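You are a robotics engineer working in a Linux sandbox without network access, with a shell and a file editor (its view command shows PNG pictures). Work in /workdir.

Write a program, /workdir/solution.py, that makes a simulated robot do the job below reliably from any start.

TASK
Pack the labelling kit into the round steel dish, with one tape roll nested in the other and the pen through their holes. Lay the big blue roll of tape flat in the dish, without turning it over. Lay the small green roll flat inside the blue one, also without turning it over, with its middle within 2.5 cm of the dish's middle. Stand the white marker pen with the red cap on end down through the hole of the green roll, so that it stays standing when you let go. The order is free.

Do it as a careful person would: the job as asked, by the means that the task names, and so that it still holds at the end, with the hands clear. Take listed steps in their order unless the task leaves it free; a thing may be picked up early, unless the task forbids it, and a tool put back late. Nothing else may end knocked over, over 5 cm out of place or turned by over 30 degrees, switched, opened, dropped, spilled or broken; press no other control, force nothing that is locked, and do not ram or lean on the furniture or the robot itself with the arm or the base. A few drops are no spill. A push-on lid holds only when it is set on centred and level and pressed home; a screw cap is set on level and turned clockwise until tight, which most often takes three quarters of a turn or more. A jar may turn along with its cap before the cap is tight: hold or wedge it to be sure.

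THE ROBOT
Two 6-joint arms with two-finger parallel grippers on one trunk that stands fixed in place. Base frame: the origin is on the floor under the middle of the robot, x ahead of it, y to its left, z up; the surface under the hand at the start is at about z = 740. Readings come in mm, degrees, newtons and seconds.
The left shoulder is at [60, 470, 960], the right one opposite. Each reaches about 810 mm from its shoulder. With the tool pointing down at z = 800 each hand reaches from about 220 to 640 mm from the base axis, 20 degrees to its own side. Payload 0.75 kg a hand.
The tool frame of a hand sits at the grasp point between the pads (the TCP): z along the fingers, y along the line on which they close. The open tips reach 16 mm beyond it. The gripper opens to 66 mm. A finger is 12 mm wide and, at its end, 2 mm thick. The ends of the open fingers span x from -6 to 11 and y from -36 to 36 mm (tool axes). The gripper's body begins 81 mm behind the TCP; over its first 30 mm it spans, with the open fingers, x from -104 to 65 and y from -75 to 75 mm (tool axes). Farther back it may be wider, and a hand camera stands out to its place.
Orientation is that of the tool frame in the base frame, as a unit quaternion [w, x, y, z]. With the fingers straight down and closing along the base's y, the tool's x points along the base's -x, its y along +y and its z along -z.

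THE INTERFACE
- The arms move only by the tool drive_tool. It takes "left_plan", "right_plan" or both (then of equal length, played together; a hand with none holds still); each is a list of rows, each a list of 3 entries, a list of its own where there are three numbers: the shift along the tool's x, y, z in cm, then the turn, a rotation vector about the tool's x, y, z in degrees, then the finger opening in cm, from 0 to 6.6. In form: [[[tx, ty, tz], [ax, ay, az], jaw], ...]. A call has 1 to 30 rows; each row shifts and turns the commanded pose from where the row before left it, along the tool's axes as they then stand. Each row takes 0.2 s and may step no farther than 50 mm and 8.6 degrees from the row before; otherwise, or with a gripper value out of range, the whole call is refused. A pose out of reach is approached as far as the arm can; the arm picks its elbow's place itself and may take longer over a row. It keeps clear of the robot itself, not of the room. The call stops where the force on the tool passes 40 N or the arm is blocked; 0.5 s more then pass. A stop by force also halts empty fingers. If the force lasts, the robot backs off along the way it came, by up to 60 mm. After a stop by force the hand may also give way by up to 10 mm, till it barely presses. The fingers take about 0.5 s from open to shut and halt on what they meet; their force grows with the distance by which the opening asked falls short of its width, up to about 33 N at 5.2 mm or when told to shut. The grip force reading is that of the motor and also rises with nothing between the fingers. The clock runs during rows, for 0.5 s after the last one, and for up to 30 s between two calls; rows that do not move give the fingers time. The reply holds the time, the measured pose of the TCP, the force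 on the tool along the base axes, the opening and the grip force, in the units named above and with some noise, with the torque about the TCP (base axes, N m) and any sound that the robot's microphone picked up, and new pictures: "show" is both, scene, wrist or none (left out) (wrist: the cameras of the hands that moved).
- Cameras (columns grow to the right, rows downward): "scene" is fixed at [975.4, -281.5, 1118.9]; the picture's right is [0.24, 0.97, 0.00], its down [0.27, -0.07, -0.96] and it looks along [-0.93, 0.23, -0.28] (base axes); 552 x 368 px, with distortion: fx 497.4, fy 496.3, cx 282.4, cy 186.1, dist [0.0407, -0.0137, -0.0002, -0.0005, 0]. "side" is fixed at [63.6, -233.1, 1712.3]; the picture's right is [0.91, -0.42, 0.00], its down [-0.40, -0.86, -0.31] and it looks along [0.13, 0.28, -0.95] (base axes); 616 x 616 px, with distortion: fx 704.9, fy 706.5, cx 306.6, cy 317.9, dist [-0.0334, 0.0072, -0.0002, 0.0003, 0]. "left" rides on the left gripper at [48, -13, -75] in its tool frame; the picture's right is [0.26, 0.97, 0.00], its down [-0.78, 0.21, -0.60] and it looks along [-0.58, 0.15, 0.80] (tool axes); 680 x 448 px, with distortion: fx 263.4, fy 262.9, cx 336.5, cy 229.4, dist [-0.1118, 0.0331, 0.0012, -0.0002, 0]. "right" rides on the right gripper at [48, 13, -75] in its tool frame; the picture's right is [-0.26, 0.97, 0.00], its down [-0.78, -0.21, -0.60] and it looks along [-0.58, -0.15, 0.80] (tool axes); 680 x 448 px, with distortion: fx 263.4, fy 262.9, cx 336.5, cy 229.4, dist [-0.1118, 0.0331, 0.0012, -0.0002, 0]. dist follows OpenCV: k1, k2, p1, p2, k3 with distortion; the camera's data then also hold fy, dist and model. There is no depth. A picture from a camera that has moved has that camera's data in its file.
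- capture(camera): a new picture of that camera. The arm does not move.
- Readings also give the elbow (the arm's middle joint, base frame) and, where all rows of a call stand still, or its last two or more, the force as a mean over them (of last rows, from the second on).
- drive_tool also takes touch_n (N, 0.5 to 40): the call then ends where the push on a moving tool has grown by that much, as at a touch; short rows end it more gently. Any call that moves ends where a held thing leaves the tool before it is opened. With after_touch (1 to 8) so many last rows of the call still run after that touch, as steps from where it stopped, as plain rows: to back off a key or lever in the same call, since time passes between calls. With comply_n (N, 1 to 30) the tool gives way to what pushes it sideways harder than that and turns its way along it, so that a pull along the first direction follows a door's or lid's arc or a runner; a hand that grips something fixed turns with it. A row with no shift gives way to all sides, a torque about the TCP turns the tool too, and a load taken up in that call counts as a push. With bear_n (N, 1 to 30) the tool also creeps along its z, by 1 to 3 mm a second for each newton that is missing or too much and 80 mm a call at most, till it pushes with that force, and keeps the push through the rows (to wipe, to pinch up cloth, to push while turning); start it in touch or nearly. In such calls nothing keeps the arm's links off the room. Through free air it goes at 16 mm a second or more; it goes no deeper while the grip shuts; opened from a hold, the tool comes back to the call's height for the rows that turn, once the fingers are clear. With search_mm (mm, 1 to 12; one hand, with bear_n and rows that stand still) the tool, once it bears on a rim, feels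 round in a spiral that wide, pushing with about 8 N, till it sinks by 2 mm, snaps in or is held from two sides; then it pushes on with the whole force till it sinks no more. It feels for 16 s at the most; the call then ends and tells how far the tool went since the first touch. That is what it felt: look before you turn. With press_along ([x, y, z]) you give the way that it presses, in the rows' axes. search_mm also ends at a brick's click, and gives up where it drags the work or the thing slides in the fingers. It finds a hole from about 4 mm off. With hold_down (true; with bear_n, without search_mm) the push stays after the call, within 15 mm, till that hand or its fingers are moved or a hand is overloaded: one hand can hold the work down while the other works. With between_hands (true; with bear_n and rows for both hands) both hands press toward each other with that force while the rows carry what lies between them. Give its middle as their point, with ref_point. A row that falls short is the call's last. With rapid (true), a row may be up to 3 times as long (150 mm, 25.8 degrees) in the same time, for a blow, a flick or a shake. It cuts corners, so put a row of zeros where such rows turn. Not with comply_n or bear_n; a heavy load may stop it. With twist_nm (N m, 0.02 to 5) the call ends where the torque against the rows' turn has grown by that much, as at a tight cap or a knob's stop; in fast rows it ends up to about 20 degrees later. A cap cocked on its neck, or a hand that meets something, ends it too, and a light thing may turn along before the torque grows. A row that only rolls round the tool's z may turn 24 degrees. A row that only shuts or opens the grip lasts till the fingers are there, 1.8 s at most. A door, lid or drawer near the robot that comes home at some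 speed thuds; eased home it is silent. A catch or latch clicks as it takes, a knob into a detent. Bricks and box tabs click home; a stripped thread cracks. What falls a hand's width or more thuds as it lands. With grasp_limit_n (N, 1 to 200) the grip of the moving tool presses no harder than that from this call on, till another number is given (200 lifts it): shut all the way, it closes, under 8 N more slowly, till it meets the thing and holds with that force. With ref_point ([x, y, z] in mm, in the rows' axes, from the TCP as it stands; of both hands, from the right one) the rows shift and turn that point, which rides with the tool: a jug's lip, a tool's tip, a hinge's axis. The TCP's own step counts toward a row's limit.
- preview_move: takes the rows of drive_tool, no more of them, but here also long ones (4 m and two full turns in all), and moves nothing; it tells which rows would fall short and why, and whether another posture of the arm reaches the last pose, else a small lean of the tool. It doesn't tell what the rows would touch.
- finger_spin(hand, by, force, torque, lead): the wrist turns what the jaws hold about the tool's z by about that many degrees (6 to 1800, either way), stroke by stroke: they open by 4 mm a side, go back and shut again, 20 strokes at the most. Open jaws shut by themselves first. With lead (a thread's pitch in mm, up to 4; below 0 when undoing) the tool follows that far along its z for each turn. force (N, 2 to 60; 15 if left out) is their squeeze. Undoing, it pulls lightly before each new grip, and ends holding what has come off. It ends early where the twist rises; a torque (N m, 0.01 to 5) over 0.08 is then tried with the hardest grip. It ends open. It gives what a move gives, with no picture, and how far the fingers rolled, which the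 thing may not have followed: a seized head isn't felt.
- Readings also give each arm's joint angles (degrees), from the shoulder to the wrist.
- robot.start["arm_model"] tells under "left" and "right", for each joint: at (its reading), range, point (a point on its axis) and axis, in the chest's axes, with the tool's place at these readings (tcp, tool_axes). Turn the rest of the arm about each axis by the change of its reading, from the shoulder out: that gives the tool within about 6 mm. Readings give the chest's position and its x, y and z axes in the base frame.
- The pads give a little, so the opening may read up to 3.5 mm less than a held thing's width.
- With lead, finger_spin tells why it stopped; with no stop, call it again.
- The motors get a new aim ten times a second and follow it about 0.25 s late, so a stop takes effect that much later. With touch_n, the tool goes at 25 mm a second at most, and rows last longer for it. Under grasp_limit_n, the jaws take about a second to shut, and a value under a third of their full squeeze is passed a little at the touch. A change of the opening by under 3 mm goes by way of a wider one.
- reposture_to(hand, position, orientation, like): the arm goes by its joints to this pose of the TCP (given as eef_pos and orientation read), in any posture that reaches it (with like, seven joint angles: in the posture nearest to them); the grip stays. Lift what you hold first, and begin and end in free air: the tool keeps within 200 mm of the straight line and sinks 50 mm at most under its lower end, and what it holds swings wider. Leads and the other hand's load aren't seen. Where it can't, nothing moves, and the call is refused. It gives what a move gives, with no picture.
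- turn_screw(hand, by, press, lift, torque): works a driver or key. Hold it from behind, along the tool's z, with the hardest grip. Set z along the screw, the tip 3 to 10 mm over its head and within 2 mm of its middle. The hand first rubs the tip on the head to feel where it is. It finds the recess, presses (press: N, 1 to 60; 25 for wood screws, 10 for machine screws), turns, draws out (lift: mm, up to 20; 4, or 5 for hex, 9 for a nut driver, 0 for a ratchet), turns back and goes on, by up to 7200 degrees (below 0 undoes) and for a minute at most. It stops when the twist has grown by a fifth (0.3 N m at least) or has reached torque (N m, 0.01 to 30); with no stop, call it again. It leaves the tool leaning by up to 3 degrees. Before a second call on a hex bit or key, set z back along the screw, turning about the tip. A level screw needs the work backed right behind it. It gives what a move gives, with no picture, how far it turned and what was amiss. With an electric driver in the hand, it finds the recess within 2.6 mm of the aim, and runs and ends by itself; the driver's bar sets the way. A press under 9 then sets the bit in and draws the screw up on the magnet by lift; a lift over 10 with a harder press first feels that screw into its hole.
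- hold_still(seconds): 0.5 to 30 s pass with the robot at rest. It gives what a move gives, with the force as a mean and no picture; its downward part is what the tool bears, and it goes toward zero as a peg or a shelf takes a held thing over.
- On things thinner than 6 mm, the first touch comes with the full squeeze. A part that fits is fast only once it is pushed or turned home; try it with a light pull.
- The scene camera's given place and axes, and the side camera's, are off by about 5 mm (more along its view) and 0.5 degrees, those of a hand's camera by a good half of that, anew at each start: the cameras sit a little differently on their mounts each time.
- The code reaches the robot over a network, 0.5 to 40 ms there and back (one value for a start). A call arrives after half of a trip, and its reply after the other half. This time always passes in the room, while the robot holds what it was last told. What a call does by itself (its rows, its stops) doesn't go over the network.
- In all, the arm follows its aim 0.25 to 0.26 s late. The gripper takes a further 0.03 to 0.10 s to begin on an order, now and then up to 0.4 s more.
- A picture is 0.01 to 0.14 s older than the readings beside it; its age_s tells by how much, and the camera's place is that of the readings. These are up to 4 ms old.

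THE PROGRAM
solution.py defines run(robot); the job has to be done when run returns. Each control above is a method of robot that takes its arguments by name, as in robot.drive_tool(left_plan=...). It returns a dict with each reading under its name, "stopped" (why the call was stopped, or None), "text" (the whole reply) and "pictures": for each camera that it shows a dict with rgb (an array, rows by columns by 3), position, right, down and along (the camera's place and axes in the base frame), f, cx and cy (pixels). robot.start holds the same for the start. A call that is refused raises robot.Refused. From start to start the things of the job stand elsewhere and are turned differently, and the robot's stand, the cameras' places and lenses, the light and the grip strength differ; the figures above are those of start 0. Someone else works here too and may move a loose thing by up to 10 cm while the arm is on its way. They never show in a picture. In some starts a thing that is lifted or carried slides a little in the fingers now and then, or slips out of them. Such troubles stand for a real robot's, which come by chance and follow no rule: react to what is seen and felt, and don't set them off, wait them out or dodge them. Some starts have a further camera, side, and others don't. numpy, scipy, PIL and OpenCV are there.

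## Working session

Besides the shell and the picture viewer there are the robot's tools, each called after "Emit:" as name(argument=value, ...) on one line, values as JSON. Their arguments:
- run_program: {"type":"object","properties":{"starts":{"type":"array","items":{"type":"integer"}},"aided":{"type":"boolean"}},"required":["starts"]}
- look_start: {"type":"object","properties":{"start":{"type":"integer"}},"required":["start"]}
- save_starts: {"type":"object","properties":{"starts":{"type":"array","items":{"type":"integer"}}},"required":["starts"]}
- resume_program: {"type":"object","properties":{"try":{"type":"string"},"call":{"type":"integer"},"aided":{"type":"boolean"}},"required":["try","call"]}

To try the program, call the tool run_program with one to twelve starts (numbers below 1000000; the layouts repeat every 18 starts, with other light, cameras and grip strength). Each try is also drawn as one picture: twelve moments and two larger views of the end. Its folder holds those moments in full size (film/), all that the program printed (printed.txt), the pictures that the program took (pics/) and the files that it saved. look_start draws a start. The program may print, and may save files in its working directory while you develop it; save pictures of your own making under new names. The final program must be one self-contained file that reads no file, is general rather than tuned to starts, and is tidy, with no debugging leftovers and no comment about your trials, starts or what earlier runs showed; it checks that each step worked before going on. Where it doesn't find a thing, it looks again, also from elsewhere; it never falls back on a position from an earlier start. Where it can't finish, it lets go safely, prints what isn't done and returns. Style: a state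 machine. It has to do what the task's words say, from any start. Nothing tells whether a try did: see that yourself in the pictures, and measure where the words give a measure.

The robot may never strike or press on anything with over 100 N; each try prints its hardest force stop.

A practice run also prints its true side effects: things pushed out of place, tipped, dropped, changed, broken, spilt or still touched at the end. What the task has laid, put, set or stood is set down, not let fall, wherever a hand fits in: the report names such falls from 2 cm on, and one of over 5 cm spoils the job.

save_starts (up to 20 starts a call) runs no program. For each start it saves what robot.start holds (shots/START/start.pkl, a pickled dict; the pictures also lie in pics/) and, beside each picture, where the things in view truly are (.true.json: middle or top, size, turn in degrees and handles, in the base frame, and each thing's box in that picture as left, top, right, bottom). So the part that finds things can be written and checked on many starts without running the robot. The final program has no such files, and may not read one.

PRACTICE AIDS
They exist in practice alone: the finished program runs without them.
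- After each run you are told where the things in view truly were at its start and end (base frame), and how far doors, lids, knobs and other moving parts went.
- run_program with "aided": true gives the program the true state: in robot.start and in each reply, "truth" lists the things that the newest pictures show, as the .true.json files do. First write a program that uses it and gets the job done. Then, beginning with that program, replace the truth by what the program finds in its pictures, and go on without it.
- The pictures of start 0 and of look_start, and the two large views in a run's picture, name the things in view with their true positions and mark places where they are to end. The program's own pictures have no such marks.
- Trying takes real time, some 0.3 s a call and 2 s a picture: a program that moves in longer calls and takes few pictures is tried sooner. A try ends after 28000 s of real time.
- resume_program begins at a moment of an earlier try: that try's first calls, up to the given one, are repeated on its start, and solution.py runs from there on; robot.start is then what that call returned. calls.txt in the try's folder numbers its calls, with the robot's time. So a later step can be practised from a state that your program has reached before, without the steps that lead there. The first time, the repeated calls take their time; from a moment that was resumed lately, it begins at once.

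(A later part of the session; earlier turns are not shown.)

```bash
cd /workdir; cat src/p1_vision.py; cat dev/trace.py
```

```text
# ---------------------------------------------------------------- pictures

class View:
    """A picture with its camera."""

    def __init__(self, picture):
        self.rgb = np.asarray(picture["rgb"], np.float32)
        self.place = np.array(picture["position"], float)
        u, _, vt = np.linalg.svd(np.column_stack([picture["right"], picture["down"], picture["along"]]))
        self.axes = u @ vt
        self.focal = np.array([picture["f"], picture.get("fy", picture["f"])])
        self.centre = np.array([picture["cx"], picture["cy"]])
        self.dist = np.array(picture.get("dist", np.zeros(5)), float)

    def moved(self, rotation=np.eye(3), pivot=0.0, shift=0.0):
        """The same picture, with its camera turned about a pivot and shifted."""
        view = copy.copy(self)
        view.place = rotation @ (self.place - pivot) + pivot + shift
        view.axes = rotation @ self.axes
        return view

    def project(self, points):
        local = (points - self.place) @ self.axes
        depth = np.maximum(local[..., 2], np.linalg.norm(local[..., :2], axis=-1) / 1.9)
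        x, y = local[..., 0] / depth, local[..., 1] / depth
        k1, k2, p1, p2, k3 = self.dist
        r2 = x * x + y * y
        gain = 1 + r2 * (k1 + r2 * (k2 + r2 * k3))
        return np.stack([x * gain + 2 * p1 * x * y + p2 * (r2 + 2 * x * x),
                         y * gain + 2 * p2 * x * y + p1 * (r2 + 2 * y * y)], -1) * self.focal + self.centre

    def rays(self, pixels):
        matrix = np.array([[self.focal[0], 0, self.centre[0]], [0, self.focal[1], self.centre[1]], [0, 0, 1]])
        flat = cv2.undistortPointsIter(np.array(pixels, float).reshape(-1, 1, 2), matrix, self.dist, None, None,
                                       (cv2.TERM_CRITERIA_COUNT, 30, 0)).reshape(-1, 2)
        return unit(np.column_stack([flat, np.ones(len(flat))])) @ self.axes.T

    def meets(self, ray, z):
        """Where a ray comes down to the height z; far away if it doesn't."""
        return self.place + ray * (z - self.place[2]) / min(ray[2], -1e-3)

    def colours(self, pixels):
        pixels = pixels.astype(np.float32)
        return cv2.remap(self.rgb, pixels[..., 0], pixels[..., 1], cv2.INTER_LINEAR)

    def shows(self, pixels):
        return ((pixels > 3) & (pixels < np.array(self.rgb.shape[1::-1]) - 4)).all(-1)


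def tint(rgb, colour):
    """How strongly pixels have a colour: over 1 they count as having it."""
    r, g, b = np.moveaxis(rgb, -1, 0)
    total = r + g + b + 20
    if colour == "blue":
        return (b - r) / total / 0.05
    if colour == "green":
        return (g - (2 * r + b) / 3) / total / 0.06
    return (r - np.maximum(g, b)) / total / 0.17


# ---------------------------------------------------------------- outlines and their fit to pictures

# Points on an edge, the edge's direction, the way out of the thing, and what lies on its inner side:
# a colour, "dark" or None for any contrast.
Edge = namedtuple("Edge", "points along out inside")
Fit = namedtuple("Fit", "pose support")


def circle_edge(centre, radius, axis, radials, out, inside):
    return Edge(centre + radius * radials, np.cross(axis, radials), np.broadcast_to(out, radials.shape), inside)


def line_edge(start, end, count, out, inside):
    points = np.linspace(start, end, count)
    return Edge(points, np.broadcast_to(unit(end - start), points.shape), np.broadcast_to(out, points.shape), inside)


def roll_outline(name, pose, eye):
    roll = ROLLS[name]
    radials = spokes(pose.axis, 96)
    near = radials[radials @ (eye - pose.point) - roll.outer > 0.3 * np.linalg.norm(eye - pose.point)]
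    return {"core": circle_edge(pose.point, roll.core, pose.axis, radials, -radials, name),
            "top": circle_edge(pose.point, roll.outer, pose.axis, radials, radials, name),
            "foot": circle_edge(pose.point - roll.height * pose.axis, roll.outer, pose.axis, near, near, name)}


def dish_outline(pose, eye):
    radials = spokes(pose.axis, 96)

    def circle(radius, depth, inside_rim):
        centre = pose.point - depth * pose.axis
        points = centre + radius * radials
        through = points + (eye - points) * depth / ((eye - centre) @ pose.axis)
        gap = DISH_RADIUS - np.linalg.norm(through - pose.point, axis=1)
        shown = radials[gap > 7 if inside_rim else gap < -5]
        return circle_edge(centre, radius, pose.axis, shown, shown, "steel")

    return {"rim": circle_edge(pose.point, DISH_RADIUS, pose.axis, radials, radials, "steel"),
            "floor": circle(DISH_FLOOR_RADIUS, DISH_DEPTH, True), "foot": circle(DISH_FOOT_RADIUS, DISH_FOOT_DEPTH, False)}


def pen_outline(pose, eye):
    tail, axis = pose
    offset = across(eye - tail, axis)
    toward, level = unit(offset), (eye - tail) @ axis
    sideways = np.cross(axis, toward)
    phase = np.radians(np.linspace(-60, 60, 9))
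    arc = np.outer(np.cos(phase), toward) + np.outer(np.sin(phase), sideways)
    edges = {"tail": circle_edge(tail, PEN_PLUG_RADIUS, axis, arc if level > 0 else -arc, -axis, "red"),
             "plug end": circle_edge(tail + PEN_PLUG * axis, PEN_PLUG_RADIUS, axis, arc, axis, "red"),
             "collar": circle_edge(tail + PEN_COLLAR * axis, PEN_RADIUS, axis, arc, -axis, None),
             "tip": circle_edge(tail + PEN_LENGTH * axis, PEN_TIP_RADIUS, axis,
                                arc if level < PEN_LENGTH else -arc, axis, "red")}
    for part, start, end, radius, count, inside in (("plug", 2.0, PEN_PLUG - 2, PEN_PLUG_RADIUS, 5, "red"),
                                                    ("barrel", PEN_PLUG + 4, PEN_CAP - 6, PEN_RADIUS, 20, None),
                                                    ("cap", PEN_CAP + 3, PEN_LENGTH - 7, PEN_CAP_RADIUS, 10, "red")):
        lean = radius / np.linalg.norm(offset)
        for side in (-1, 1):
            out = lean * toward + side * np.sqrt(max(1 - lean ** 2, 0)) * sideways
            edges[f"{part} {side}"] = line_edge(tail + start * axis + radius * out,
                                                tail + end * axis + radius * out, count, out, inside)
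    return edges


def finger_outline(pose, eye):
    """The tips of the fully open fingers, in the tool's frame."""
    edges = {}
    for side in (-1, 1):
        for part, start, end, count, out in (("end", (0, 0, 16.3), (8, 0, 16.3), 6, (0, -1, 1)),
                                             ("inner", (-3.1, 0.4, 12), (-13.4, 3.3, -16), 14, (-1, -1, 0)),
                                             ("outer", (8.7, 5.6, 12), (12, 12.3, -4), 12, (1, 0, 0.5))):
            mirror, root = np.array([1, side, 1]), pose.point + side * FULL_OPENING / 2 * LEFT
            edges[f"{part} {side}"] = line_edge(root + mirror * start, root + mirror * end, count, mirror * out, "dark")
    return edges


def outline_of(name):
    if name in ROLLS:
        return lambda pose, eye: roll_outline(name, pose, eye)
    return pen_outline if name == "pen" else dish_outline


def find_edge(view, edge, reach):
    """Look for an edge within reach pixels of where it should be.

    Gives the points at which it shows, the picture's normals there and the pixels found.
    """
    pixels = view.project(edge.points)
    normals = unit(view.project(edge.points + 0.1 * edge.along) - pixels)[:, ::-1] * [1, -1]
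    normals *= np.sign(((view.project(edge.points + 0.1 * edge.out) - pixels) * normals).sum(1))[:, None]
    steps = np.arange(-reach - 2, reach + 2.1, 0.5)
    profile = view.colours(pixels[:, None] + steps[:, None] * normals[:, None])
    inner, outer = profile[:, :-8], profile[:, 8:]
    steps = steps[4:-4]
    contrast = np.linalg.norm(profile[:, 6:-2] - profile[:, 2:-6], axis=-1)
    merit = contrast
    if edge.inside == "steel":
        likely = np.max([tint(rgb, colour) for rgb in (inner, outer) for colour in ROLLS], axis=0) < 2
        merit = np.minimum(contrast, 60) * np.exp(steps / 20)
    elif edge.inside == "dark":
        likely = (inner.mean(-1) < 110) & (outer.mean(-1) > 1.4 * inner.mean(-1))
    elif edge.inside:
        shaded = (outer.sum(-1) < 0.8 * inner.sum(-1)) & (edge.inside in ROLLS)
        likely = (tint(inner, edge.inside) > 1) & ((tint(outer, edge.inside) < 0.8) | shaded)
    else:
        likely = True
    peak = np.zeros(contrast.shape, bool)
    peak[:, 1:-1] = (contrast[:, 1:-1] >= contrast[:, :-2]) & (contrast[:, 1:-1] > contrast[:, 2:])
    merit = merit * (likely & peak & (contrast > 10)) / (1 + (steps / reach) ** 2)
    rows, best = np.arange(len(pixels)), merit.argmax(1).clip(1, len(steps) - 2)
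    before, at, after = (contrast[rows, best + k] for k in (-1, 0, 1))
    offset = steps[best] + 0.25 * (before - after) / np.minimum(before - 2 * at + after, -1e-6)
    found = pixels + offset[:, None] * normals
    good = (merit[rows, best] > 0) & view.shows(found)
    return edge.points[good], normals[good], found[good]


def fit_outline(outline, views, guess, slack=(15, 15, 15), lean=8.0):
    """Fit a pose to the edges in one or more views; slack and lean say how far off the guess may be.

    Gives the pose and, for each view, the share of each part of the outline that the view bears out.
    """
    pose = guess
    prior = 1 / np.r_[slack, np.radians([lean] * 3)] ** 2
    zoom = max(view.focal[0] / np.linalg.norm(guess.point - view.place) for view in views)
    for reach in np.geomspace(np.clip(11 * zoom, 8, 24), np.clip(1.5 * zoom, 2, 3), 6).round():
        rows, misses, owners = [np.zeros((0, 6))], [np.zeros(0)], []
        outlines = [outline(pose, view.place) for view in views]
        for index, view in enumerate(views):
            for part, edge in outlines[index].items():
                if len(edge.points):
                    points, normals, found = find_edge(view, edge, reach)
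                    pixels = view.project(points)
                    slope = np.einsum("kni,ni->nk", view.project(points + np.eye(3)[:, None] * 0.1) - pixels,
                                      normals) * 10
                    rows.append(np.column_stack([slope, np.cross(points - pose.point, slope)]))
                    misses.append(((found - pixels) * normals).sum(1))
                    owners += [(index, part)] * len(points)
        rows, misses = np.vstack(rows), np.concatenate(misses)
        back = np.r_[guess.point - pose.point, np.cross(pose.axis, guess.axis)]
        step = np.zeros(6)
        for scale in np.geomspace(reach / 2, reach / 5, 8):
            weights = 1 / (1 + ((misses - rows @ step) / scale) ** 2) ** 2 / (3 * scale) ** 2
            step = np.linalg.solve(rows.T @ (rows * weights[:, None]) + np.diag(prior),
                                   rows.T @ (weights * misses) + prior * back)
        pose = Pose(pose.point + step[:3], turn(np.degrees(step[3:])) @ pose.axis)
    borne = Counter(owner for owner, miss in zip(owners, misses - rows @ step) if abs(miss) < 0.4 * reach)
    return pose, [{part: borne[index, part] / max(view.shows(view.project(edge.points)).sum(), 0.6 * len(edge.points), 1)
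                   for part, edge in outlines[index].items()} for index, view in enumerate(views)]


def support(name, shares):
    """How well a view bears out a fit: from 1 on it is believed."""
    if name in ROLLS:
        return min(shares["core"] / 0.3, shares["top"] / 0.25)
    if name == "dish":
        return (shares["rim"] + max(shares["floor"], shares["foot"]) / 2) / 0.6
    barrel = (shares["barrel -1"] + shares["barrel 1"]) / 2
    plug = (shares["plug end"] + shares["tail"]) / 2
    cap = (max(shares["cap -1"], shares["cap 1"]) + max(shares["tip"], shares["collar"])) / 2
    return min(max(plug, barrel), cap) * (1 + plug / 3) / 0.45


def best_fit(name, views, guesses, slack=(15, 15, 15), lean=8.0):
    """The best of the fits from several guesses, favouring the first one's slope; None if none is believed."""
    fits = [fit_outline(outline_of(name), views, guess, slack, lean) for guess in guesses]
    fits = [Fit(pose, np.prod([support(name, each) for each in shares]) ** (1 / len(views))) for pose, shares in fits]
    return max((fit for fit in fits if fit.support >= 1), default=None,
               key=lambda fit: fit.support - abs(fit.pose.axis[2] - guesses[0].axis[2]))


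# ---------------------------------------------------------------- finding things

def plan_view(view, z, bounds, cell):
    """The picture laid out on a level plane: the grid's points, their colours and whether they are in view."""
    x, y = np.meshgrid(np.arange(bounds[0], bounds[1], cell), np.arange(bounds[2], bounds[3], cell), indexing="ij")
    grid = np.stack([x, y, np.full(x.shape, z)], -1)
    pixels = view.project(grid)
    return grid, view.colours(pixels), view.shows(pixels)


def round_guesses(name, view, z, bounds):
    """The likeliest poses of a roll or the dish that lies level with its top at z."""
    cell = 2.0
    margin = DISH_RADIUS + 10
    grid, colours, seen = plan_view(view, z, np.add(bounds, margin * np.array([-1, 1, -1, 1])), cell)
    x, y = np.mgrid[-40:41, -40:41] * cell
    radius = np.hypot(x, y)

    def band(inner, outer):
        mask = (radius >= inner) & (radius < outer)
        return mask / mask.sum()

    if name in ROLLS:
        roll = ROLLS[name]
        kernel = band(roll.core, roll.outer) - band(roll.core - 12, roll.core) - band(roll.outer, roll.outer + 8) / 2
        score = cv2.filter2D((tint(colours, name) > 1).astype(float), -1, kernel)
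    else:
        dx, dy = np.gradient(cv2.GaussianBlur(np.log(colours.mean(-1) + 20), (0, 0), 0.7))
        weight = cv2.erode(seen.astype(np.uint8), np.ones((7, 7))) / (dx * dx + dy * dy + 0.03 ** 2)
        ring, phase = band(DISH_RADIUS - 5, DISH_RADIUS + 3), 2 * np.arctan2(y, x)
        score = (cv2.filter2D(((dx * dx - dy * dy) * weight).astype(float), -1, ring * np.cos(phase))
                 + cv2.filter2D((2 * dx * dy * weight).astype(float), -1, ring * np.sin(phase)))
    within = ((grid[..., 0] >= bounds[0]) & (grid[..., 0] <= bounds[1])
              & (grid[..., 1] >= bounds[2]) & (grid[..., 1] <= bounds[3]))
    peaks = within & (score > 0.15) & (score >= cv2.dilate(score, np.ones((15, 15))))
    return [Pose(point, UP) for point in grid[peaks][np.argsort(-score[peaks])[:2]]]


def patches(view, colour, count):
    """The largest patches of a colour, each as the rays round its border."""
    mask = cv2.morphologyEx((tint(view.rgb, colour) > 1).astype(np.uint8), cv2.MORPH_CLOSE, np.ones((3, 3)))
    borders = cv2.findContours(mask, cv2.RETR_EXTERNAL, cv2.CHAIN_APPROX_NONE)[0]
    borders = sorted(borders, key=cv2.contourArea, reverse=True)[:count]
    return [view.rays(border) for border in borders if cv2.contourArea(border) >= 3]


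def head_on(rays, focal):
    """The axes of a camera that looks straight at a patch, and the patch's pixels in that camera."""
    axes = swing(UP, unit(rays.mean(0)))
    local = rays @ axes
    return axes, (local[:, :2] / local[:, 2:] * focal).astype(np.float32)


def leaning_guesses(name, view):
    """Poses of a roll, level or leaning, for which a patch of its colour would be all of it."""
    roll, guesses = ROLLS[name], []
    leans = [UP] + [turn(tilt * spoke) @ UP for tilt, count in ((20, 6), (40, 10)) for spoke in spokes(UP, count)]
    for rays in patches(view, name, 4):
        axes, pixels = head_on(rays, view.focal[0])
        centre, radius = cv2.minEnclosingCircle(pixels)
        point = view.place + axes @ np.r_[centre, view.focal[0]] * (roll.outer + 2) / (radius + 0.5)
        guesses += [Pose(point + roll.height / 2 * axis, axis) for axis in leans]
    return guesses


def paired_guesses(view, z):
    """Poses of the pen, lying level at z, for which two red patches would be its plug and its cap."""
    points = [view.meets(patch.mean(0), z) for patch in patches(view, "red", 30)]
    return [Pose((plug + cap) / 2 - unit(cap - plug) * (PEN_PLUG + PEN_CAP + PEN_LENGTH) / 4, unit(cap - plug))
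            for cap in points for plug in points
            if abs(np.linalg.norm(cap - plug) / ((PEN_LENGTH + PEN_CAP - PEN_PLUG) / 2) - 1) < 0.25]


def cap_guesses(view, z):
    """Poses of the pen, lying level at z or turned any way, for which a red patch would be its cap."""
    caps = []
    for rays in patches(view, "red", 6):
        axes, pixels = head_on(rays, view.focal[0])
        centre, sides, degrees = cv2.minAreaRect(pixels)
        width, length = np.sort(np.add(sides, 1)) / view.focal[0]
        ray = axes @ unit(np.r_[centre, view.focal[0]])
        along = axes @ heading(degrees + 90 * (sides[1] > sides[0]))
        level = unit(np.cross(np.cross(ray, along), UP))
        caps += [(view.meets(ray, z), level), (view.meets(ray, z), -level)]
        for cos, sin, _ in map(heading, (40, 65, 90, 115, 140, 220, 245, 270, 295, 320)):
            distance = ((PEN_LENGTH - PEN_CAP) * abs(sin) + 2 * PEN_TIP_RADIUS * abs(cos)) / length
            if abs(width * distance / (2 * PEN_CAP_RADIUS) - 1) < 0.3:
                caps.append((view.place + distance * ray, unit(cos * ray + sin * along)))
    return [Pose(cap - (PEN_CAP + PEN_LENGTH) / 2 * axis, axis) for cap, axis in caps]


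def crossed_guesses(views, expected):
    """Poses of the pen, turned about as expected, whose cap would be a red patch that both views show."""
    guesses = []
    places = np.array([view.place for view in views])
    for rays in product(*([patch.mean(0) for patch in patches(view, "red", 6)] for view in views)):
        ranges = np.linalg.lstsq(np.transpose(rays) * [1, -1], places[1] - places[0], rcond=None)[0]
        ends = places + ranges[:, None] * rays
        if np.linalg.norm(ends[0] - ends[1]) < 12:
            cap = ends.mean(0)
            guesses += [Pose(cap - (PEN_CAP + PEN_LENGTH) / 2 * axis, axis)
                        for axis in (expected.axis, unit(cap - expected.point))]
    return guesses


def guesses_near(name, view, centre, spread):
    """Poses worth a fit, round about a point."""
    if name == "pen":
        return paired_guesses(view, centre[2]) + cap_guesses(view, centre[2])
    bounds = centre[[0, 0, 1, 1]] + spread * np.array([-1, 1, -1, 1])
    return [guess for rise in (-15, 0, 15) for guess in round_guesses(name, view, centre[2] + rise, bounds)]


def seek(name, views, expected, spread=130.0):
    """Measure a thing within spread of its expected pose. A weak fit is believed only close to that pose."""
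    centre = middle(name, expected)

    def shift(pose):
        return np.linalg.norm(middle(name, pose) - centre)

    def fitted(guesses):
        return best_fit(name, views, [expected] + [guess for guess in guesses if shift(guess) < spread])

    guesses = [guess for view in views for guess in guesses_near(name, view, centre, spread)]
    if name == "pen" and len(views) == 2:
        guesses += crossed_guesses(views, expected)
    fit = fitted(guesses)
    if name in ROLLS and (fit is None or fit.support < 1.8):
        fit = fitted(guesses + leaning_guesses(name, views[0]))
    return fit if fit and (fit.support > 1.3 or shift(fit.pose) < 50) else None


def levelled(view, pose):
    """A view and a flat thing's pose in it, both turned about the camera so that the thing is level."""
    rotation = swing(pose.axis, UP)
    return view.moved(rotation, view.place), Pose(view.place + rotation @ (pose.point - view.place), UP)


def measure(views, where, base):
    """Measure things in two views that are brought into register on the blue roll.

    The poses are given in a frame in which the base, the dish or the blue roll, is level and at its known height.
    """
    rings = [seek("blue", [view], where["blue"]) for view in views]
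    if not all(rings):
        return {}
    blue = Pose(np.mean([ring.pose.point for ring in rings], axis=0), unit(sum(ring.pose.axis for ring in rings)))
    views = [view.moved(swing(ring.pose.axis, blue.axis), ring.pose.point, blue.point - ring.pose.point)
             for view, ring in zip(views, rings)]
    seen = {"blue": blue}
    for name, expected in where.items():
        if name != "blue":
            expected = Pose(expected.point + (blue.point - where["blue"].point) * UP, expected.axis)
            if fit := seek(name, views, expected):
                seen[name] = fit.pose
    if base not in seen:
        return {}
    pivot, rotation = seen[base].point, swing(seen[base].axis, UP)
    origin = np.r_[pivot[:2], FLOOR_Z + (DISH_DEPTH if base == "dish" else ROLLS[base].height)]
    return {name: Pose(origin + rotation @ (pose.point - pivot), rotation @ pose.axis) for name, pose in seen.items()}


# ================= development trace (not part of the final program)
import pickle as _pk
np.set_printoptions(suppress=True, linewidth=200, precision=1)
_NAMES={'masking tape':'blue','insulating tape':'green','steel parts dish':'dish','marker pen':'pen'}
class _Robot:
    def __init__(s, r): s.r=r; s.start=r.start; s.Refused=r.Refused; s.n=0; s.log=[]; s.last=r.start; s.pics=0
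    def _call(s, f, **k):
        s.n+=1; rep=getattr(s.r,f)(**k); s.last=rep if f!='capture' else s.last
        s.log.append((f,k,rep))
        if rep['stopped'] or 'reach' in rep['text'] or 'sound' in rep['text']:
            print('  !! call',s.n,rep['stopped'],[l for l in rep['text'].split('\n') if not l.startswith(('left_','right_','chest','time_s'))])
        if rep.get('pictures'):
            t={_NAMES[x['name']]:np.round(x['centre'],1).tolist() for x in rep.get('truth',[]) if x['name'] in _NAMES}
            print('  pic call',s.n,list(rep['pictures']),t or '')
        return rep
    def drive_tool(s, **k): return s._call('drive_tool', **k)
    def capture(s, **k): return s._call('capture', **k)
_move=Arm.move
def _tmove(self, goal, step=25.0, touching=False):
    ok=_move(self, goal, step, touching)
    print('  mv',self.robot.n,self.side[0],goal.point.round(),'err',(self.hand.point-goal.point).round(1),turn_between(goal.axes,self.hand.axes).round(1),'q',self.joints.round(),'o',self.opening,'F',np.round(self.robot.last[self.side+'_wrist_force']),'' if ok else 'EARLY')
    return ok
Arm.move=_tmove
_best=best_fit
_FITS=[]
def best_fit(name, views, guesses, slack=(15,15,15), lean=8.0):
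    fit=_best(name,views,guesses,slack,lean)
    if fit or len(guesses): _FITS.append((_R.n,name,len(views),fit and (fit.pose.point,fit.pose.axis,fit.support),[(v.place,v.axes) for v in views],[tuple(g) for g in guesses]))
    if _STATE[0]!='SEARCH' and (len(views)==2 or name=='blue' or _STATE[0] not in ('LOWER','INSPECT')): print('    fit',name,len(views),'%s %s s%.1f'%(fit.pose.point.round(1),(fit.pose.axis*57.3).round(1),fit.support) if fit else 'NONE')
    return fit
_measure=measure
_MEAS=[]
def measure(views, where, base):
    seen=_measure(views,where,base)
    calls=[i+1 for i,l in enumerate(_R.log) if l[2].get('pictures')][-2:]
    _MEAS.append((calls,[(v.place,v.axes) for v in views],{k:tuple(v) for k,v in where.items()},base,{k:tuple(v) for k,v in seen.items()},_STATE[0]))
    T={_NAMES[x['name']]:x for x in _R.last.get('truth',[]) if x['name'] in _NAMES}
    if 'blue' in seen and 'blue' in T:
        H={'dish':20.5,'blue':12.5,'green':9.5,'pen':-67.5}
        c={k:v.point-H[k]*v.axis for k,v in seen.items()}
        print('    MEAS',{k:((c[k]-c['blue'])-(np.array(T[k]['centre'])-T['blue']['centre'])).round(1).tolist() for k in c if k in T and k!='blue'},{k:(round(angle(seen[k].axis,UP),1),T[k].get('tilt')) for k in c if k in T})
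    return seen
_STATE=['']
def _wrap(st):
    f=getattr(Job,st.name.lower())
    def g(self):
        _STATE[0]=st.name
        print(st.name,self.name,'call',_R.n,'t',_R.last['time_s'])
        r=f(self)
        if st.name=='SEARCH': print('  where',{k:(v.point.round(),v.axis.round(1)) for k,v in self.where.items()})
        if st.name=='FINISH': print('RESULT',sorted(self.done),dict(self.attempts),'calls',_R.n,'t',_R.last['time_s'],'shift',[np.median(a.camera_shifts,axis=0) for a in self.arms])
        return r
    setattr(Job,st.name.lower(),g)
for _st in State: _wrap(_st)
def run(robot):
    global _R
    import io,sys,contextlib
    _R=_Robot(robot); buf=io.StringIO()
    try:
        with contextlib.redirect_stdout(buf): Job(_R).run()
    finally:
        open('trace.txt','w').write(buf.getvalue())
        _pk.dump(dict(start=robot.start,log=_R.log,fits=_FITS,meas=_MEAS),open('log.pkl','wb'))
        L=buf.getvalue().split('\n')
        print(' '.join(l.split()[0][:3].lower() for l in L if l[:1].isupper() and l.split()[0].isupper()))
        print('\n'.join(l for l in L if l.startswith(('RESULT','Not done','  !!'))))
```

```bash
cd /workdir; grep -n "HOOK\|^[A-Z]" runs/015_start20/trace.txt | tail -45; grep -n "" runs/015_start20/trace.txt | awk -F: '$1>0' | sed -n '/HOOK drop pen/,/^[0-9]*:CARRY pen/p' | cut -c1-260 | head -90
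```

```text
300:APPROACH green call 165 t 309.7
305:CHOOSE green call 167 t 313.3
306:SEARCH green call 167 t 313.3
315:APPROACH green call 174 t 327.0
320:GRASP green call 177 t 333.1
329:CARRY green call 184 t 344.0
330:  !! HOOK drop green carry 0.87 call 185 [308. -91. 833.]
332:LOST green call 185 t 349.0
335:INSPECT green call 187 t 354.9
347:CHOOSE green call 191 t 363.0
348:SEARCH green call 191 t 363.0
350:APPROACH green call 191 t 363.0
356:GRASP green call 195 t 374.8
365:CARRY green call 202 t 385.2
367:LOWER green call 203 t 388.8
409:RELEASE green call 223 t 425.3
414:INSPECT green call 228 t 435.9
425:CHOOSE green call 231 t 439.9
426:SEARCH pen call 231 t 439.9
428:APPROACH pen call 231 t 439.9
432:GRASP pen call 233 t 444.3
441:CARRY pen call 240 t 456.3
442:  !! HOOK drop pen carry 0.64 call 241 [342.  61. 854.]
444:LOST pen call 241 t 462.0
447:CHOOSE pen call 243 t 467.4
448:SEARCH pen call 243 t 467.4
451:APPROACH pen call 244 t 467.4
455:GRASP pen call 246 t 472.6
458:BACK_OFF pen call 247 t 475.2
460:CHOOSE pen call 249 t 478.0
461:SEARCH pen call 249 t 478.0
463:APPROACH pen call 249 t 478.0
467:GRASP pen call 251 t 484.7
476:PUT_DOWN pen call 258 t 496.5
482:CHOOSE pen call 264 t 512.4
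483:SEARCH pen call 264 t 512.4
485:APPROACH pen call 264 t 512.4
489:GRASP pen call 267 t 522.4
498:CARRY pen call 274 t 534.4
500:LOWER pen call 276 t 542.3
556:RELEASE pen call 301 t 595.0
561:INSPECT pen call 306 t 608.6
574:CHOOSE pen call 309 t 612.6
575:FINISH None call 309 t 612.6
578:RESULT ['blue', 'green', 'pen'] {'blue': 1, 'green': 4, 'pen': 4} calls 311 t 623.1 shift [array([ 1.7,  1.6, -2.2]), array([-1.4,  0.4, -1.4])]
442:  !! HOOK drop pen carry 0.64 call 241 [342.  61. 854.]
443:  mv 241 l [299. -66. 893.] err [ 42.9 127.1 -38.2] [ -6.1 -66.7 -40.3] q [ 42.  26. 109.  73.  37. -17.] o 0.0 F [-1.  4.  4.] EARLY
444:LOST pen call 241 t 462.0
445:  mv 242 l [342.  61. 924.] err [-1.7 -0.4 -2.1] [0.7 0.2 0.4] q [ 42.  17. 107.  59.  41.   0.] o 0.0 F [-3.  2. -4.] 
446:  mv 243 l [ 300.  350. 1000.] err [ 1.4 -0.5  4.1] [-0.3 -1.1  0.8] q [ 27. -17. 118.  -0.  77.  28.] o 65.9 F [ 5. -3.  4.] 
447:CHOOSE pen call 243 t 467.4
448:SEARCH pen call 243 t 467.4
449:  pic call 244 ['scene'] {'blue': [280.0, -59.0, 766.0], 'dish': [282.0, -61.0, 761.0], 'green': [286.0, -63.0, 763.0], 'pen': [306.0, 35.0, 749.0]}
450:  where {'dish': (array([296., -74., 780.]), array([-0., -0.,  1.])), 'blue': (array([294., -70., 779.]), array([0., 0., 1.])), 'green': (array([301., -74., 773.]), array([0., 0., 1.])), 'pen': (array([367.,  16., 748.]), array([-0.9,  0.3,  0. ]))}
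451:APPROACH pen call 244 t 467.4
452:  mv 245 l [209.  72. 840.] err [ 2.  -2.9  2.4] [-0.3 -0.6  0.3] q [ 80.  19. 113. -37.  40.  88.] o 65.9 F [-0.  1. -1.] 
453:  pic call 246 ['left'] {'blue': [280.0, -59.0, 766.0], 'dish': [282.0, -61.0, 761.0], 'green': [286.0, -63.0, 763.0], 'pen': [306.0, 35.0, 749.0]}
454:    fit pen 1 [351.9  -4.4 748.5] [-53.5  20.6   0.6] s2.4
455:GRASP pen call 246 t 472.6
456:  !! call 247 None ["left hand out of reach, approached as far as the arm can: row 6 (row 6: the arm would meet the robot's body; short by 10.0 mm and 1.0 degrees)", "left joints allow a turn about the tool's z of: [0.0, -40.0]"]
457:  mv 247 l [251.  34. 796.] err [-3.8  3.4  7.1] [-0.2  0.6  0.6] q [ 77.  29. 107. -50.  35.  97.] o 32.6 F [-4. 11.  6.] EARLY
458:BACK_OFF pen call 247 t 475.2
459:  mv 249 l [213.  51. 863.] err [ 2.2 -0.2  0.4] [-0.1 -0.2  0.1] q [ 82.  19. 111. -44.  42.  92.] o 32.6 F [-0. -4. -1.] 
460:CHOOSE pen call 249 t 478.0
461:SEARCH pen call 249 t 478.0
462:  where {'dish': (array([296., -74., 780.]), array([-0., -0.,  1.])), 'blue': (array([294., -70., 779.]), array([0., 0., 1.])), 'green': (array([301., -74., 773.]), array([0., 0., 1.])), 'pen': (array([352.,  -4., 748.]), array([-0.9,  0.4,  0. ]))}
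463:APPROACH pen call 249 t 478.0
464:  mv 250 l [233.  41. 866.] err [1.8 0.2 0.9] [-0.4 -0.2  0.1] q [69. 26. 91. -4. 59. 50.] o 65.9 F [-1.  4.  1.] 
465:  pic call 251 ['left'] {'blue': [280.0, -59.0, 766.0], 'dish': [282.0, -61.0, 761.0], 'green': [286.0, -63.0, 763.0], 'pen': [306.0, 35.0, 749.0]}
466:    fit pen 1 [361.4  -6.  751.5] [-53.7  19.8  -1.4] s2.8
467:GRASP pen call 251 t 484.7
468:  mv 252 l [277.  25. 802.] err [ 1.7 -2.2  2.4] [-1.  -0.2 -0.1] q [ 68.  34.  92. -14.  45.  57.] o 32.6 F [-1.  4. -0.] 
469:  pic call 253 ['left'] {'blue': [280.0, -59.0, 766.0], 'dish': [282.0, -61.0, 761.0], 'green': [286.0, -63.0, 763.0], 'pen': [306.0, 35.0, 749.0]}
470:    fit pen 1 [360.4  -2.2 751.2] [-53.7  20.1  -1.1] s2.8
471:  mv 254 l [285.  26. 758.] err [ 4.7 -2.9  6.9] [-0.9 -0.7  0.1] q [ 67.  40.  91. -15.  40.  57.] o 32.3 F [-1.  8.  7.] 
472:  pic call 255 ['left'] {'blue': [280.0, -54.0, 781.0], 'dish': [277.0, -61.0, 779.0], 'green': [280.0, -49.0, 774.0], 'pen': [306.0, 35.0, 749.0]}
473:    fit pen 1 [361.8  -0.1 750.9] [-53.6  20.2  -1.4] s2.7
474:  mv 256 l [287.  28. 756.] err [ 2.5 -4.5  5.8] [-0.7 -0.4 -0.1] q [ 67.  40.  91. -15.  40.  57.] o 32.6 F [-1.  6.  2.] 
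475:  mv 258 l [288.  24. 819.] err [-0.4  0.2 -6.9] [0.6 0.5 0.1] q [ 67.  34.  89. -12.  48.  54.] o 15.4 F [  6. -12.  -3.] 
476:PUT_DOWN pen call 258 t 496.5
477:  mv 259 l [288.  24. 842.] err [-0.6  2.9 -2.4] [0.5 0.1 0.2] q [ 67.  31.  89. -12.  52.  53.] o 15.4 F [-3.  6. -1.] 
478:  mv 261 l [285. 157. 826.] err [-0.9 -1.2  0.4] [-0.1  0.1 -0.3] q [  50.   24.  104.   11.   60. -137.] o 15.4 F [ 1. -1. -3.] 
479:  mv 262 l [285. 157. 751.] err [-0.  -2.2  6.3] [-0.4 -0.1 -0.2] q [  50.   33.  106.   12.   49. -139.] o 15.4 F [-2.  4. 16.] 
480:  !! call 263 stopped in row 1 (left hand): the force on the tool passed its limit at 40 N (the readings are from after the stop); the commanded pose is now the measured one ["left joints allow a turn about the tool's z of: [30.0, -310.0]", 'stops so far: 
481:  mv 264 l [310. 157. 870.] err [1.4 0.1 4.4] [-0.2 -0.5  0.5] q [  47.   21.   98.    9.   69. -137.] o 32.6 F [ 2. -1. -0.] 
482:CHOOSE pen call 264 t 512.4
483:SEARCH pen call 264 t 512.4
484:  where {'dish': (array([296., -74., 780.]), array([-0., -0.,  1.])), 'blue': (array([294., -70., 779.]), array([0., 0., 1.])), 'green': (array([301., -74., 773.]), array([0., 0., 1.])), 'pen': (array([205., 157., 748.]), array([ 1., -0., -0.]))}
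485:APPROACH pen call 264 t 512.4
486:  mv 266 l [297. 157. 873.] err [-3.4 -0.4  2.5] [ 0.1 -0.   0.1] q [45. 26. 93. 17. 80. 39.] o 65.6 F [-7.  6. -2.] 
487:  pic call 267 ['left'] {'blue': [274.0, -74.0, 766.0], 'dish': [272.0, -78.0, 761.0], 'green': [275.0, -67.0, 763.0], 'pen': [281.0, 167.0, 749.0]}
488:    fit pen 1 [212.9 149.4 746.4] [57.3  0.1 -0. ] s2.8
489:GRASP pen call 267 t 522.4
490:  mv 268 l [307. 150. 796.] err [-1.1 -0.5  0.1] [ 0.1 -0.1 -0. ] q [46. 33. 97. 14. 64. 38.] o 32.6 F [-3.  2. -1.] 
491:  pic call 269 ['left'] {'blue': [274.0, -74.0, 766.0], 'dish': [272.0, -78.0, 761.0], 'green': [275.0, -67.0, 763.0], 'pen': [281.0, 167.0, 749.0]}
492:    fit pen 1 [211.2 153.1 745.8] [57.3  0.2  0.7] s2.6
493:  mv 270 l [291. 153. 754.] err [ 0.9 -1.3  1.9] [-0.2 -0.5  0. ] q [ 48.  36. 101.  15.  55.  38.] o 32.6 F [ 8. -8. -2.] 
494:  pic call 271 ['left'] {'blue': [274.0, -74.0, 766.0], 'dish': [272.0, -78.0, 761.0], 'green': [275.0, -67.0, 763.0], 'pen': [281.0, 167.0, 749.0]}
495:    fit pen 1 [210.1 155.7 745.2] [57.3 -0.2  1.6] s1.7
496:  mv 272 l [290. 156. 752.] err [ 1.8 -3.1  3.3] [-0.6 -0.4  0.3] q [ 48.  36. 102.  15.  54.  38.] o 32.6 F [0. 0. 0.] 
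497:  mv 274 l [292. 152. 819.] err [-0.1 -0.5  1.3] [-0.2 -0.1 -0.1] q [ 48.  27. 101.  14.  63.  40.] o 15.7 F [-3.  4. -3.] 
498:CARRY pen call 274 t 534.4
```

```bash
cd /workdir; ls runs/015_start22; for s in 20 22 23 24 25; do echo == $s; grep -n "HOOK" -A14 runs/015_start$s/trace.txt | grep -E "HOOK|pic call" | awk '/HOOK/{print; n=0; next} n<1{print; n++}' | cut -c1-220; grep "pic call" runs/015_start$s/trace.txt | tail -1; done; cat runs/015_start22/calls.txt | head -5
```

```text
calls.txt
film
film.png
log.pkl
pics
printed.txt
solution.py
trace.txt
== 20
30:  !! HOOK drop blue low 0.8 call 17 [253. -26. 820.]
32-  pic call 18 ['right'] {'blue': [280.0, -55.0, 766.0], 'dish': [280.0, -60.0, 761.0], 'green': [348.0, -201.0, 749.0], 'pen': [392.0, 174.0, 749.0]}
330:  !! HOOK drop green carry 0.87 call 185 [308. -91. 833.]
337-  pic call 189 ['left'] {'blue': [281.0, -60.0, 766.0], 'dish': [282.0, -61.0, 761.0], 'green': [285.0, -100.0, 788.0], 'pen': [392.0, 174.0, 749.0]}
442:  !! HOOK drop pen carry 0.64 call 241 [342.  61. 854.]
449-  pic call 244 ['scene'] {'blue': [280.0, -59.0, 766.0], 'dish': [282.0, -61.0, 761.0], 'green': [286.0, -63.0, 763.0], 'pen': [306.0, 35.0, 749.0]}
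  pic call 309 ['right'] {'blue': [274.0, -74.0, 766.0], 'dish': [272.0, -78.0, 761.0], 'green': [275.0, -67.0, 763.0], 'pen': [276.0, -68.0, 821.0]}
== 22
29:  !! HOOK drop blue hover 1.0 call 16 [256.  22. 831.]
34-  pic call 19 ['right'] {'blue': [276.0, -19.0, 766.0], 'dish': [278.0, -24.0, 761.0], 'green': [260.0, -154.0, 749.0], 'pen': [382.0, 179.0, 749.0]}
266:  !! HOOK drop green carry 0.64 call 151 [267. -97. 830.]
273-  pic call 155 ['left'] {'blue': [278.0, -23.0, 766.0], 'dish': [278.0, -24.0, 761.0], 'green': [273.0, -76.0, 790.0], 'pen': [382.0, 179.0, 749.0]}
400:  !! HOOK drop pen low 0.5 call 219 [282. -11. 883.]
402-  pic call 220 ['right'] {'blue': [279.0, -26.0, 766.0], 'dish': [278.0, -24.0, 761.0], 'green': [279.0, -18.0, 763.0], 'pen': [278.0, -23.0, 822.0]}
  pic call 276 ['right'] {'blue': [279.0, -26.0, 766.0], 'dish': [278.0, -24.0, 761.0], 'green': [279.0, -18.0, 763.0], 'pen': [277.0, -15.0, 821.0]}
== 23
19:  !! HOOK drop blue carry 0.88 call 11 [362.  94. 831.]
26-  pic call 15 ['right'] {'blue': [406.0, 118.0, 781.0], 'dish': [394.0, 28.0, 761.0], 'green': [532.0, -227.0, 749.0], 'pen': [536.0, 189.0, 749.0]}
171:  !! HOOK drop green hover 0.86 call 92 [380.  36. 835.]
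176-  pic call 95 ['left'] {'blue': [396.0, 27.0, 766.0], 'dish': [394.0, 28.0, 761.0], 'green': [402.0, 24.0, 763.0], 'pen': [536.0, 189.0, 749.0]}
429:  !! HOOK drop pen carry 0.59 call 228 [463.  99. 858.]
436-  pic call 231 ['scene'] {'blue': [390.0, 30.0, 766.0], 'dish': [394.0, 28.0, 761.0], 'green': [394.0, 24.0, 763.0], 'pen': [517.0, 53.0, 748.0]}
  pic call 296 ['right'] {'blue': [390.0, 30.0, 766.0], 'dish': [394.0, 28.0, 761.0], 'green': [394.0, 24.0, 763.0], 'pen': [397.0, 20.0, 821.0]}
== 24
30:  !! HOOK drop blue low 0.48 call 17 [424. -24. 826.]
32-  pic call 18 ['right'] {'blue': [469.0, -30.0, 766.0], 'dish': [468.0, -33.0, 761.0], 'green': [373.0, -167.0, 749.0], 'pen': [564.0, 222.0, 749.0]}
303:  !! HOOK drop green low 0.8 call 172 [462. -56. 816.]
305-  pic call 173 ['left'] {'blue': [472.0, -32.0, 766.0], 'dish': [468.0, -34.0, 761.0], 'green': [469.0, -33.0, 763.0], 'pen': [564.0, 222.0, 749.0]}
392:  !! HOOK drop pen carry 0.74 call 222 [489.  48. 876.]
399-  pic call 225 ['scene'] {'blue': [466.0, -30.0, 766.0], 'dish': [468.0, -34.0, 761.0], 'green': [469.0, -35.0, 763.0], 'pen': [545.0, 127.0, 750.0]}
  pic call 270 ['right'] {'blue': [466.0, -30.0, 766.0], 'dish': [468.0, -34.0, 761.0], 'green': [469.0, -35.0, 763.0], 'pen': [469.0, -37.0, 821.0]}
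== 25
19:  !! HOOK drop blue carry 0.87 call 11 [257.  56. 832.]
26-  pic call 15 ['right'] {'blue': [272.0, -17.0, 766.0], 'dish': [271.0, -20.0, 761.0], 'green': [321.0, -229.0, 749.0], 'pen': [399.0, 85.0, 749.0]}
258:  !! HOOK drop green carry 0.8 call 148 [270. -96. 830.]
265-  pic call 152 ['left'] {'blue': [273.0, -17.0, 766.0], 'dish': [272.0, -20.0, 761.0], 'green': [281.0, -82.0, 791.0], 'pen': [399.0, 85.0, 749.0]}
381:  !! HOOK drop pen carry 0.94 call 210 [272.   7. 892.]
388-  pic call 214 ['right'] {'blue': [276.0, -19.0, 766.0], 'dish': [272.0, -20.0, 761.0], 'green': [268.0, -17.0, 763.0], 'pen': [267.0, -66.0, 788.0]}
  pic call 260 ['left'] {'blue': [275.0, -19.0, 766.0], 'dish': [272.0, -20.0, 761.0], 'green': [268.0, -17.0, 763.0], 'pen': [270.0, -17.0, 821.0]}
1 4.0 s drive_tool
2 6.7 s drive_tool
3 7.4 s drive_tool
4 10.0 s drive_tool
5 10.8 s drive_tool
```

```bash
cd /workdir; ls runs/ | tail -30; grep -l "let fall\|dropped" -r runs --include=*.txt --include=*.json | head
```

```text
009_start2
010_start2
011_start0
011_start1
011_start3
011_start4
011_start5
011_start6
012_start10
012_start11
012_start3
012_start7
012_start8
012_start9
013_start12
013_start13
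013_start14
013_start15
013_start16
013_start17
013_start7
014_start20
014_start21
014_start22
014_start23
015_start20
015_start22
015_start23
015_start24
015_start25
```

```bash
cd /workdir; grep -E "^[A-Z]|HOOK|pic call|lower" runs/015_start22/trace.txt | sed -n 1,150p | cut -c1-120 | awk '/pic call/{sub(/.dish.*/,"");} {print}' | head -135
```

```text
CHOOSE None call 0 t 0.0
SEARCH blue call 0 t 0.0
APPROACH blue call 0 t 0.0
  pic call 3 ['left'] {'blue': [292.0, 201.0, 752.0], 
GRASP blue call 3 t 7.4
  pic call 5 ['left'] {'blue': [292.0, 201.0, 752.0], 
  pic call 7 ['left'] {'blue': [292.0, 201.0, 752.0], 
CARRY blue call 10 t 18.5
LOWER blue call 11 t 22.0
  pic call 13 ['right'] {'blue': [278.0, -21.0, 820.0], 
  pic call 15 ['right'] {'blue': [278.0, -21.0, 821.0], 
  !! HOOK drop blue hover 1.0 call 16 [256.  22. 831.]
LOST blue call 16 t 34.6
INSPECT blue call 18 t 40.2
  pic call 19 ['right'] {'blue': [276.0, -19.0, 766.0], 
  pic call 21 ['right'] {'blue': [276.0, -19.0, 766.0], 
CHOOSE blue call 21 t 44.2
APPROACH blue call 21 t 44.2
  pic call 23 ['right'] {'blue': [276.0, -19.0, 766.0], 
GRASP blue call 23 t 52.9
  pic call 25 ['right'] {'blue': [276.0, -19.0, 766.0], 
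  pic call 27 ['right'] {'blue': [276.0, -19.0, 766.0], 
CARRY blue call 30 t 63.6
LOWER blue call 31 t 65.0
  pic call 33 ['left'] {'blue': [272.0, -28.0, 821.0], 
  pic call 35 ['left'] {'blue': [272.0, -28.0, 822.0], 
   lower -1 h 55.1 off 7.3 tilt 0.9 [-6.4 -3.6  0. ]
  pic call 38 ['left'] {'blue': [280.0, -24.0, 802.0], 
  pic call 40 ['left'] {'blue': [280.0, -24.0, 802.0], 
   lower 0 h 35.2 off 2.4 tilt 0.9 [ 2.3 -0.7  0. ]
  pic call 43 ['left'] {'blue': [277.0, -23.0, 777.0], 
  pic call 45 ['left'] {'blue': [278.0, -22.0, 777.0], 
   lower 1 h 10.8 off 0.5 tilt 0.5 [0.4 0.3 0. ]
  pic call 48 ['left'] {'blue': [278.0, -23.0, 767.0], 
  pic call 50 ['left'] {'blue': [278.0, -23.0, 767.0], 
   lower 2 h -0.0 off 1.2 tilt 0.3 [ 1.1 -0.4  0. ]
RELEASE blue call 51 t 99.5
INSPECT blue call 56 t 109.5
  pic call 57 ['left'] {'blue': [278.0, -23.0, 766.0], 
  pic call 59 ['left'] {'blue': [278.0, -23.0, 766.0], 
CHOOSE blue call 59 t 113.5
APPROACH blue call 59 t 113.5
  pic call 63 ['right'] {'blue': [278.0, -23.0, 766.0], 
GRASP blue call 63 t 126.5
  pic call 65 ['right'] {'blue': [278.0, -23.0, 766.0], 
  pic call 67 ['right'] {'blue': [278.0, -23.0, 766.0], 
CARRY blue call 70 t 137.3
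LOWER blue call 71 t 139.0
  pic call 73 ['left'] {'blue': [278.0, -21.0, 819.0], 
  pic call 75 ['left'] {'blue': [278.0, -21.0, 820.0], 
   lower -1 h 53.0 off 3.4 tilt 0.6 [0.2 3.4 0. ]
  pic call 78 ['left'] {'blue': [278.0, -25.0, 802.0], 
  pic call 80 ['left'] {'blue': [278.0, -25.0, 802.0], 
   lower 0 h 35.9 off 1.3 tilt 1.0 [ 1.3 -0.5  0. ]
  pic call 83 ['left'] {'blue': [278.0, -23.0, 775.0], 
  pic call 85 ['left'] {'blue': [278.0, -23.0, 775.0], 
   lower 1 h 8.3 off 0.8 tilt 1.5 [-0.  -0.8  0. ]
  pic call 88 ['left'] {'blue': [277.0, -22.0, 767.0], 
  pic call 90 ['left'] {'blue': [278.0, -22.0, 767.0], 
   lower 2 h 0.5 off 0.5 tilt 0.3 [-0.2  0.5  0. ]
RELEASE blue call 91 t 174.0
INSPECT blue call 96 t 184.8
  pic call 97 ['left'] {'blue': [278.0, -21.0, 766.0], 
  pic call 99 ['left'] {'blue': [278.0, -21.0, 766.0], 
CHOOSE blue call 99 t 188.8
APPROACH blue call 99 t 188.8
  pic call 103 ['right'] {'blue': [278.0, -21.0, 766.0], 
GRASP blue call 103 t 202.0
  pic call 105 ['right'] {'blue': [278.0, -21.0, 766.0], 
  pic call 107 ['right'] {'blue': [278.0, -21.0, 766.0], 
CARRY blue call 110 t 213.1
LOWER blue call 111 t 214.5
  pic call 113 ['left'] {'blue': [281.0, -22.0, 820.0], 
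  pic call 115 ['left'] {'blue': [281.0, -22.0, 820.0], 
   lower -1 h 53.2 off 3.8 tilt 0.7 [3.  2.3 0. ]
  pic call 118 ['left'] {'blue': [278.0, -26.0, 800.0], 
  pic call 120 ['left'] {'blue': [278.0, -26.0, 801.0], 
   lower 0 h 34.5 off 1.3 tilt 1.9 [ 0.3 -1.3  0. ]
  pic call 123 ['left'] {'blue': [279.0, -24.0, 776.0], 
  pic call 125 ['left'] {'blue': [279.0, -24.0, 776.0], 
   lower 1 h 9.5 off 1.5 tilt 1.6 [ 1.2 -0.9  0. ]
  pic call 128 ['left'] {'blue': [278.0, -23.0, 767.0], 
  pic call 130 ['left'] {'blue': [278.0, -23.0, 767.0], 
   lower 2 h 0.4 off 0.5 tilt 0.1 [ 0.3 -0.4  0. ]
RELEASE blue call 131 t 248.8
INSPECT blue call 136 t 259.2
  pic call 137 ['left'] {'blue': [278.0, -23.0, 766.0], 
  pic call 139 ['left'] {'blue': [278.0, -23.0, 766.0], 
CHOOSE blue call 139 t 263.2
SEARCH green call 139 t 263.2
APPROACH green call 139 t 263.2
  pic call 143 ['right'] {'blue': [278.0, -23.0, 766.0], 
GRASP green call 143 t 274.8
  pic call 145 ['right'] {'blue': [278.0, -23.0, 766.0], 
  pic call 147 ['right'] {'blue': [278.0, -23.0, 766.0], 
CARRY green call 150 t 285.8
  !! HOOK drop green carry 0.64 call 151 [267. -97. 830.]
LOST green call 151 t 289.5
INSPECT green call 153 t 294.8
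  pic call 155 ['left'] {'blue': [278.0, -23.0, 766.0], 
  pic call 157 ['left'] {'blue': [278.0, -23.0, 766.0], 
CHOOSE green call 157 t 305.4
SEARCH green call 157 t 305.4
APPROACH green call 157 t 305.4
  pic call 161 ['right'] {'blue': [278.0, -23.0, 766.0], 
GRASP green call 161 t 318.5
  pic call 163 ['right'] {'blue': [278.0, -23.0, 766.0], 
  pic call 165 ['right'] {'blue': [278.0, -23.0, 766.0], 
CARRY green call 168 t 328.7
LOWER green call 169 t 331.3
  pic call 171 ['left'] {'blue': [278.0, -23.0, 766.0], 
  pic call 173 ['left'] {'blue': [278.0, -23.0, 766.0], 
   lower -1 h 53.9 off 1.4 tilt 1.1 [-0.6  1.2  0. ]
  pic call 176 ['left'] {'blue': [278.0, -23.0, 766.0], 
  pic call 178 ['left'] {'blue': [278.0, -23.0, 766.0], 
   lower 0 h 36.9 off 1.2 tilt 1.1 [0.2 1.2 0. ]
  pic call 181 ['left'] {'blue': [278.0, -23.0, 766.0], 
  pic call 183 ['left'] {'blue': [278.0, -23.0, 766.0], 
   lower 1 h 10.3 off 2.6 tilt 0.7 [1.9 1.8 0. ]
  pic call 186 ['left'] {'blue': [278.0, -23.0, 766.0], 
  pic call 188 ['left'] {'blue': [278.0, -23.0, 766.0], 
   lower 1 h 10.3 off 0.4 tilt 0.1 [-0.1  0.4  0. ]
  pic call 191 ['left'] {'blue': [278.0, -23.0, 766.0], 
  pic call 193 ['left'] {'blue': [278.0, -23.0, 766.0], 
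   lower 2 h 0.7 off 1.8 tilt 0.3 [1.3 1.3 0. ]
RELEASE green call 194 t 373.5
INSPECT green call 199 t 384.8
  pic call 200 ['left'] {'blue': [279.0, -26.0, 766.0], 
  pic call 202 ['left'] {'blue': [279.0, -26.0, 766.0], 
CHOOSE green call 202 t 388.8
SEARCH pen call 202 t 388.8
APPROACH pen call 202 t 388.8
  pic call 204 ['left'] {'blue': [279.0, -26.0, 766.0], 
GRASP pen call 204 t 393.2
  pic call 206 ['left'] {'blue': [279.0, -26.0, 766.0], 
```

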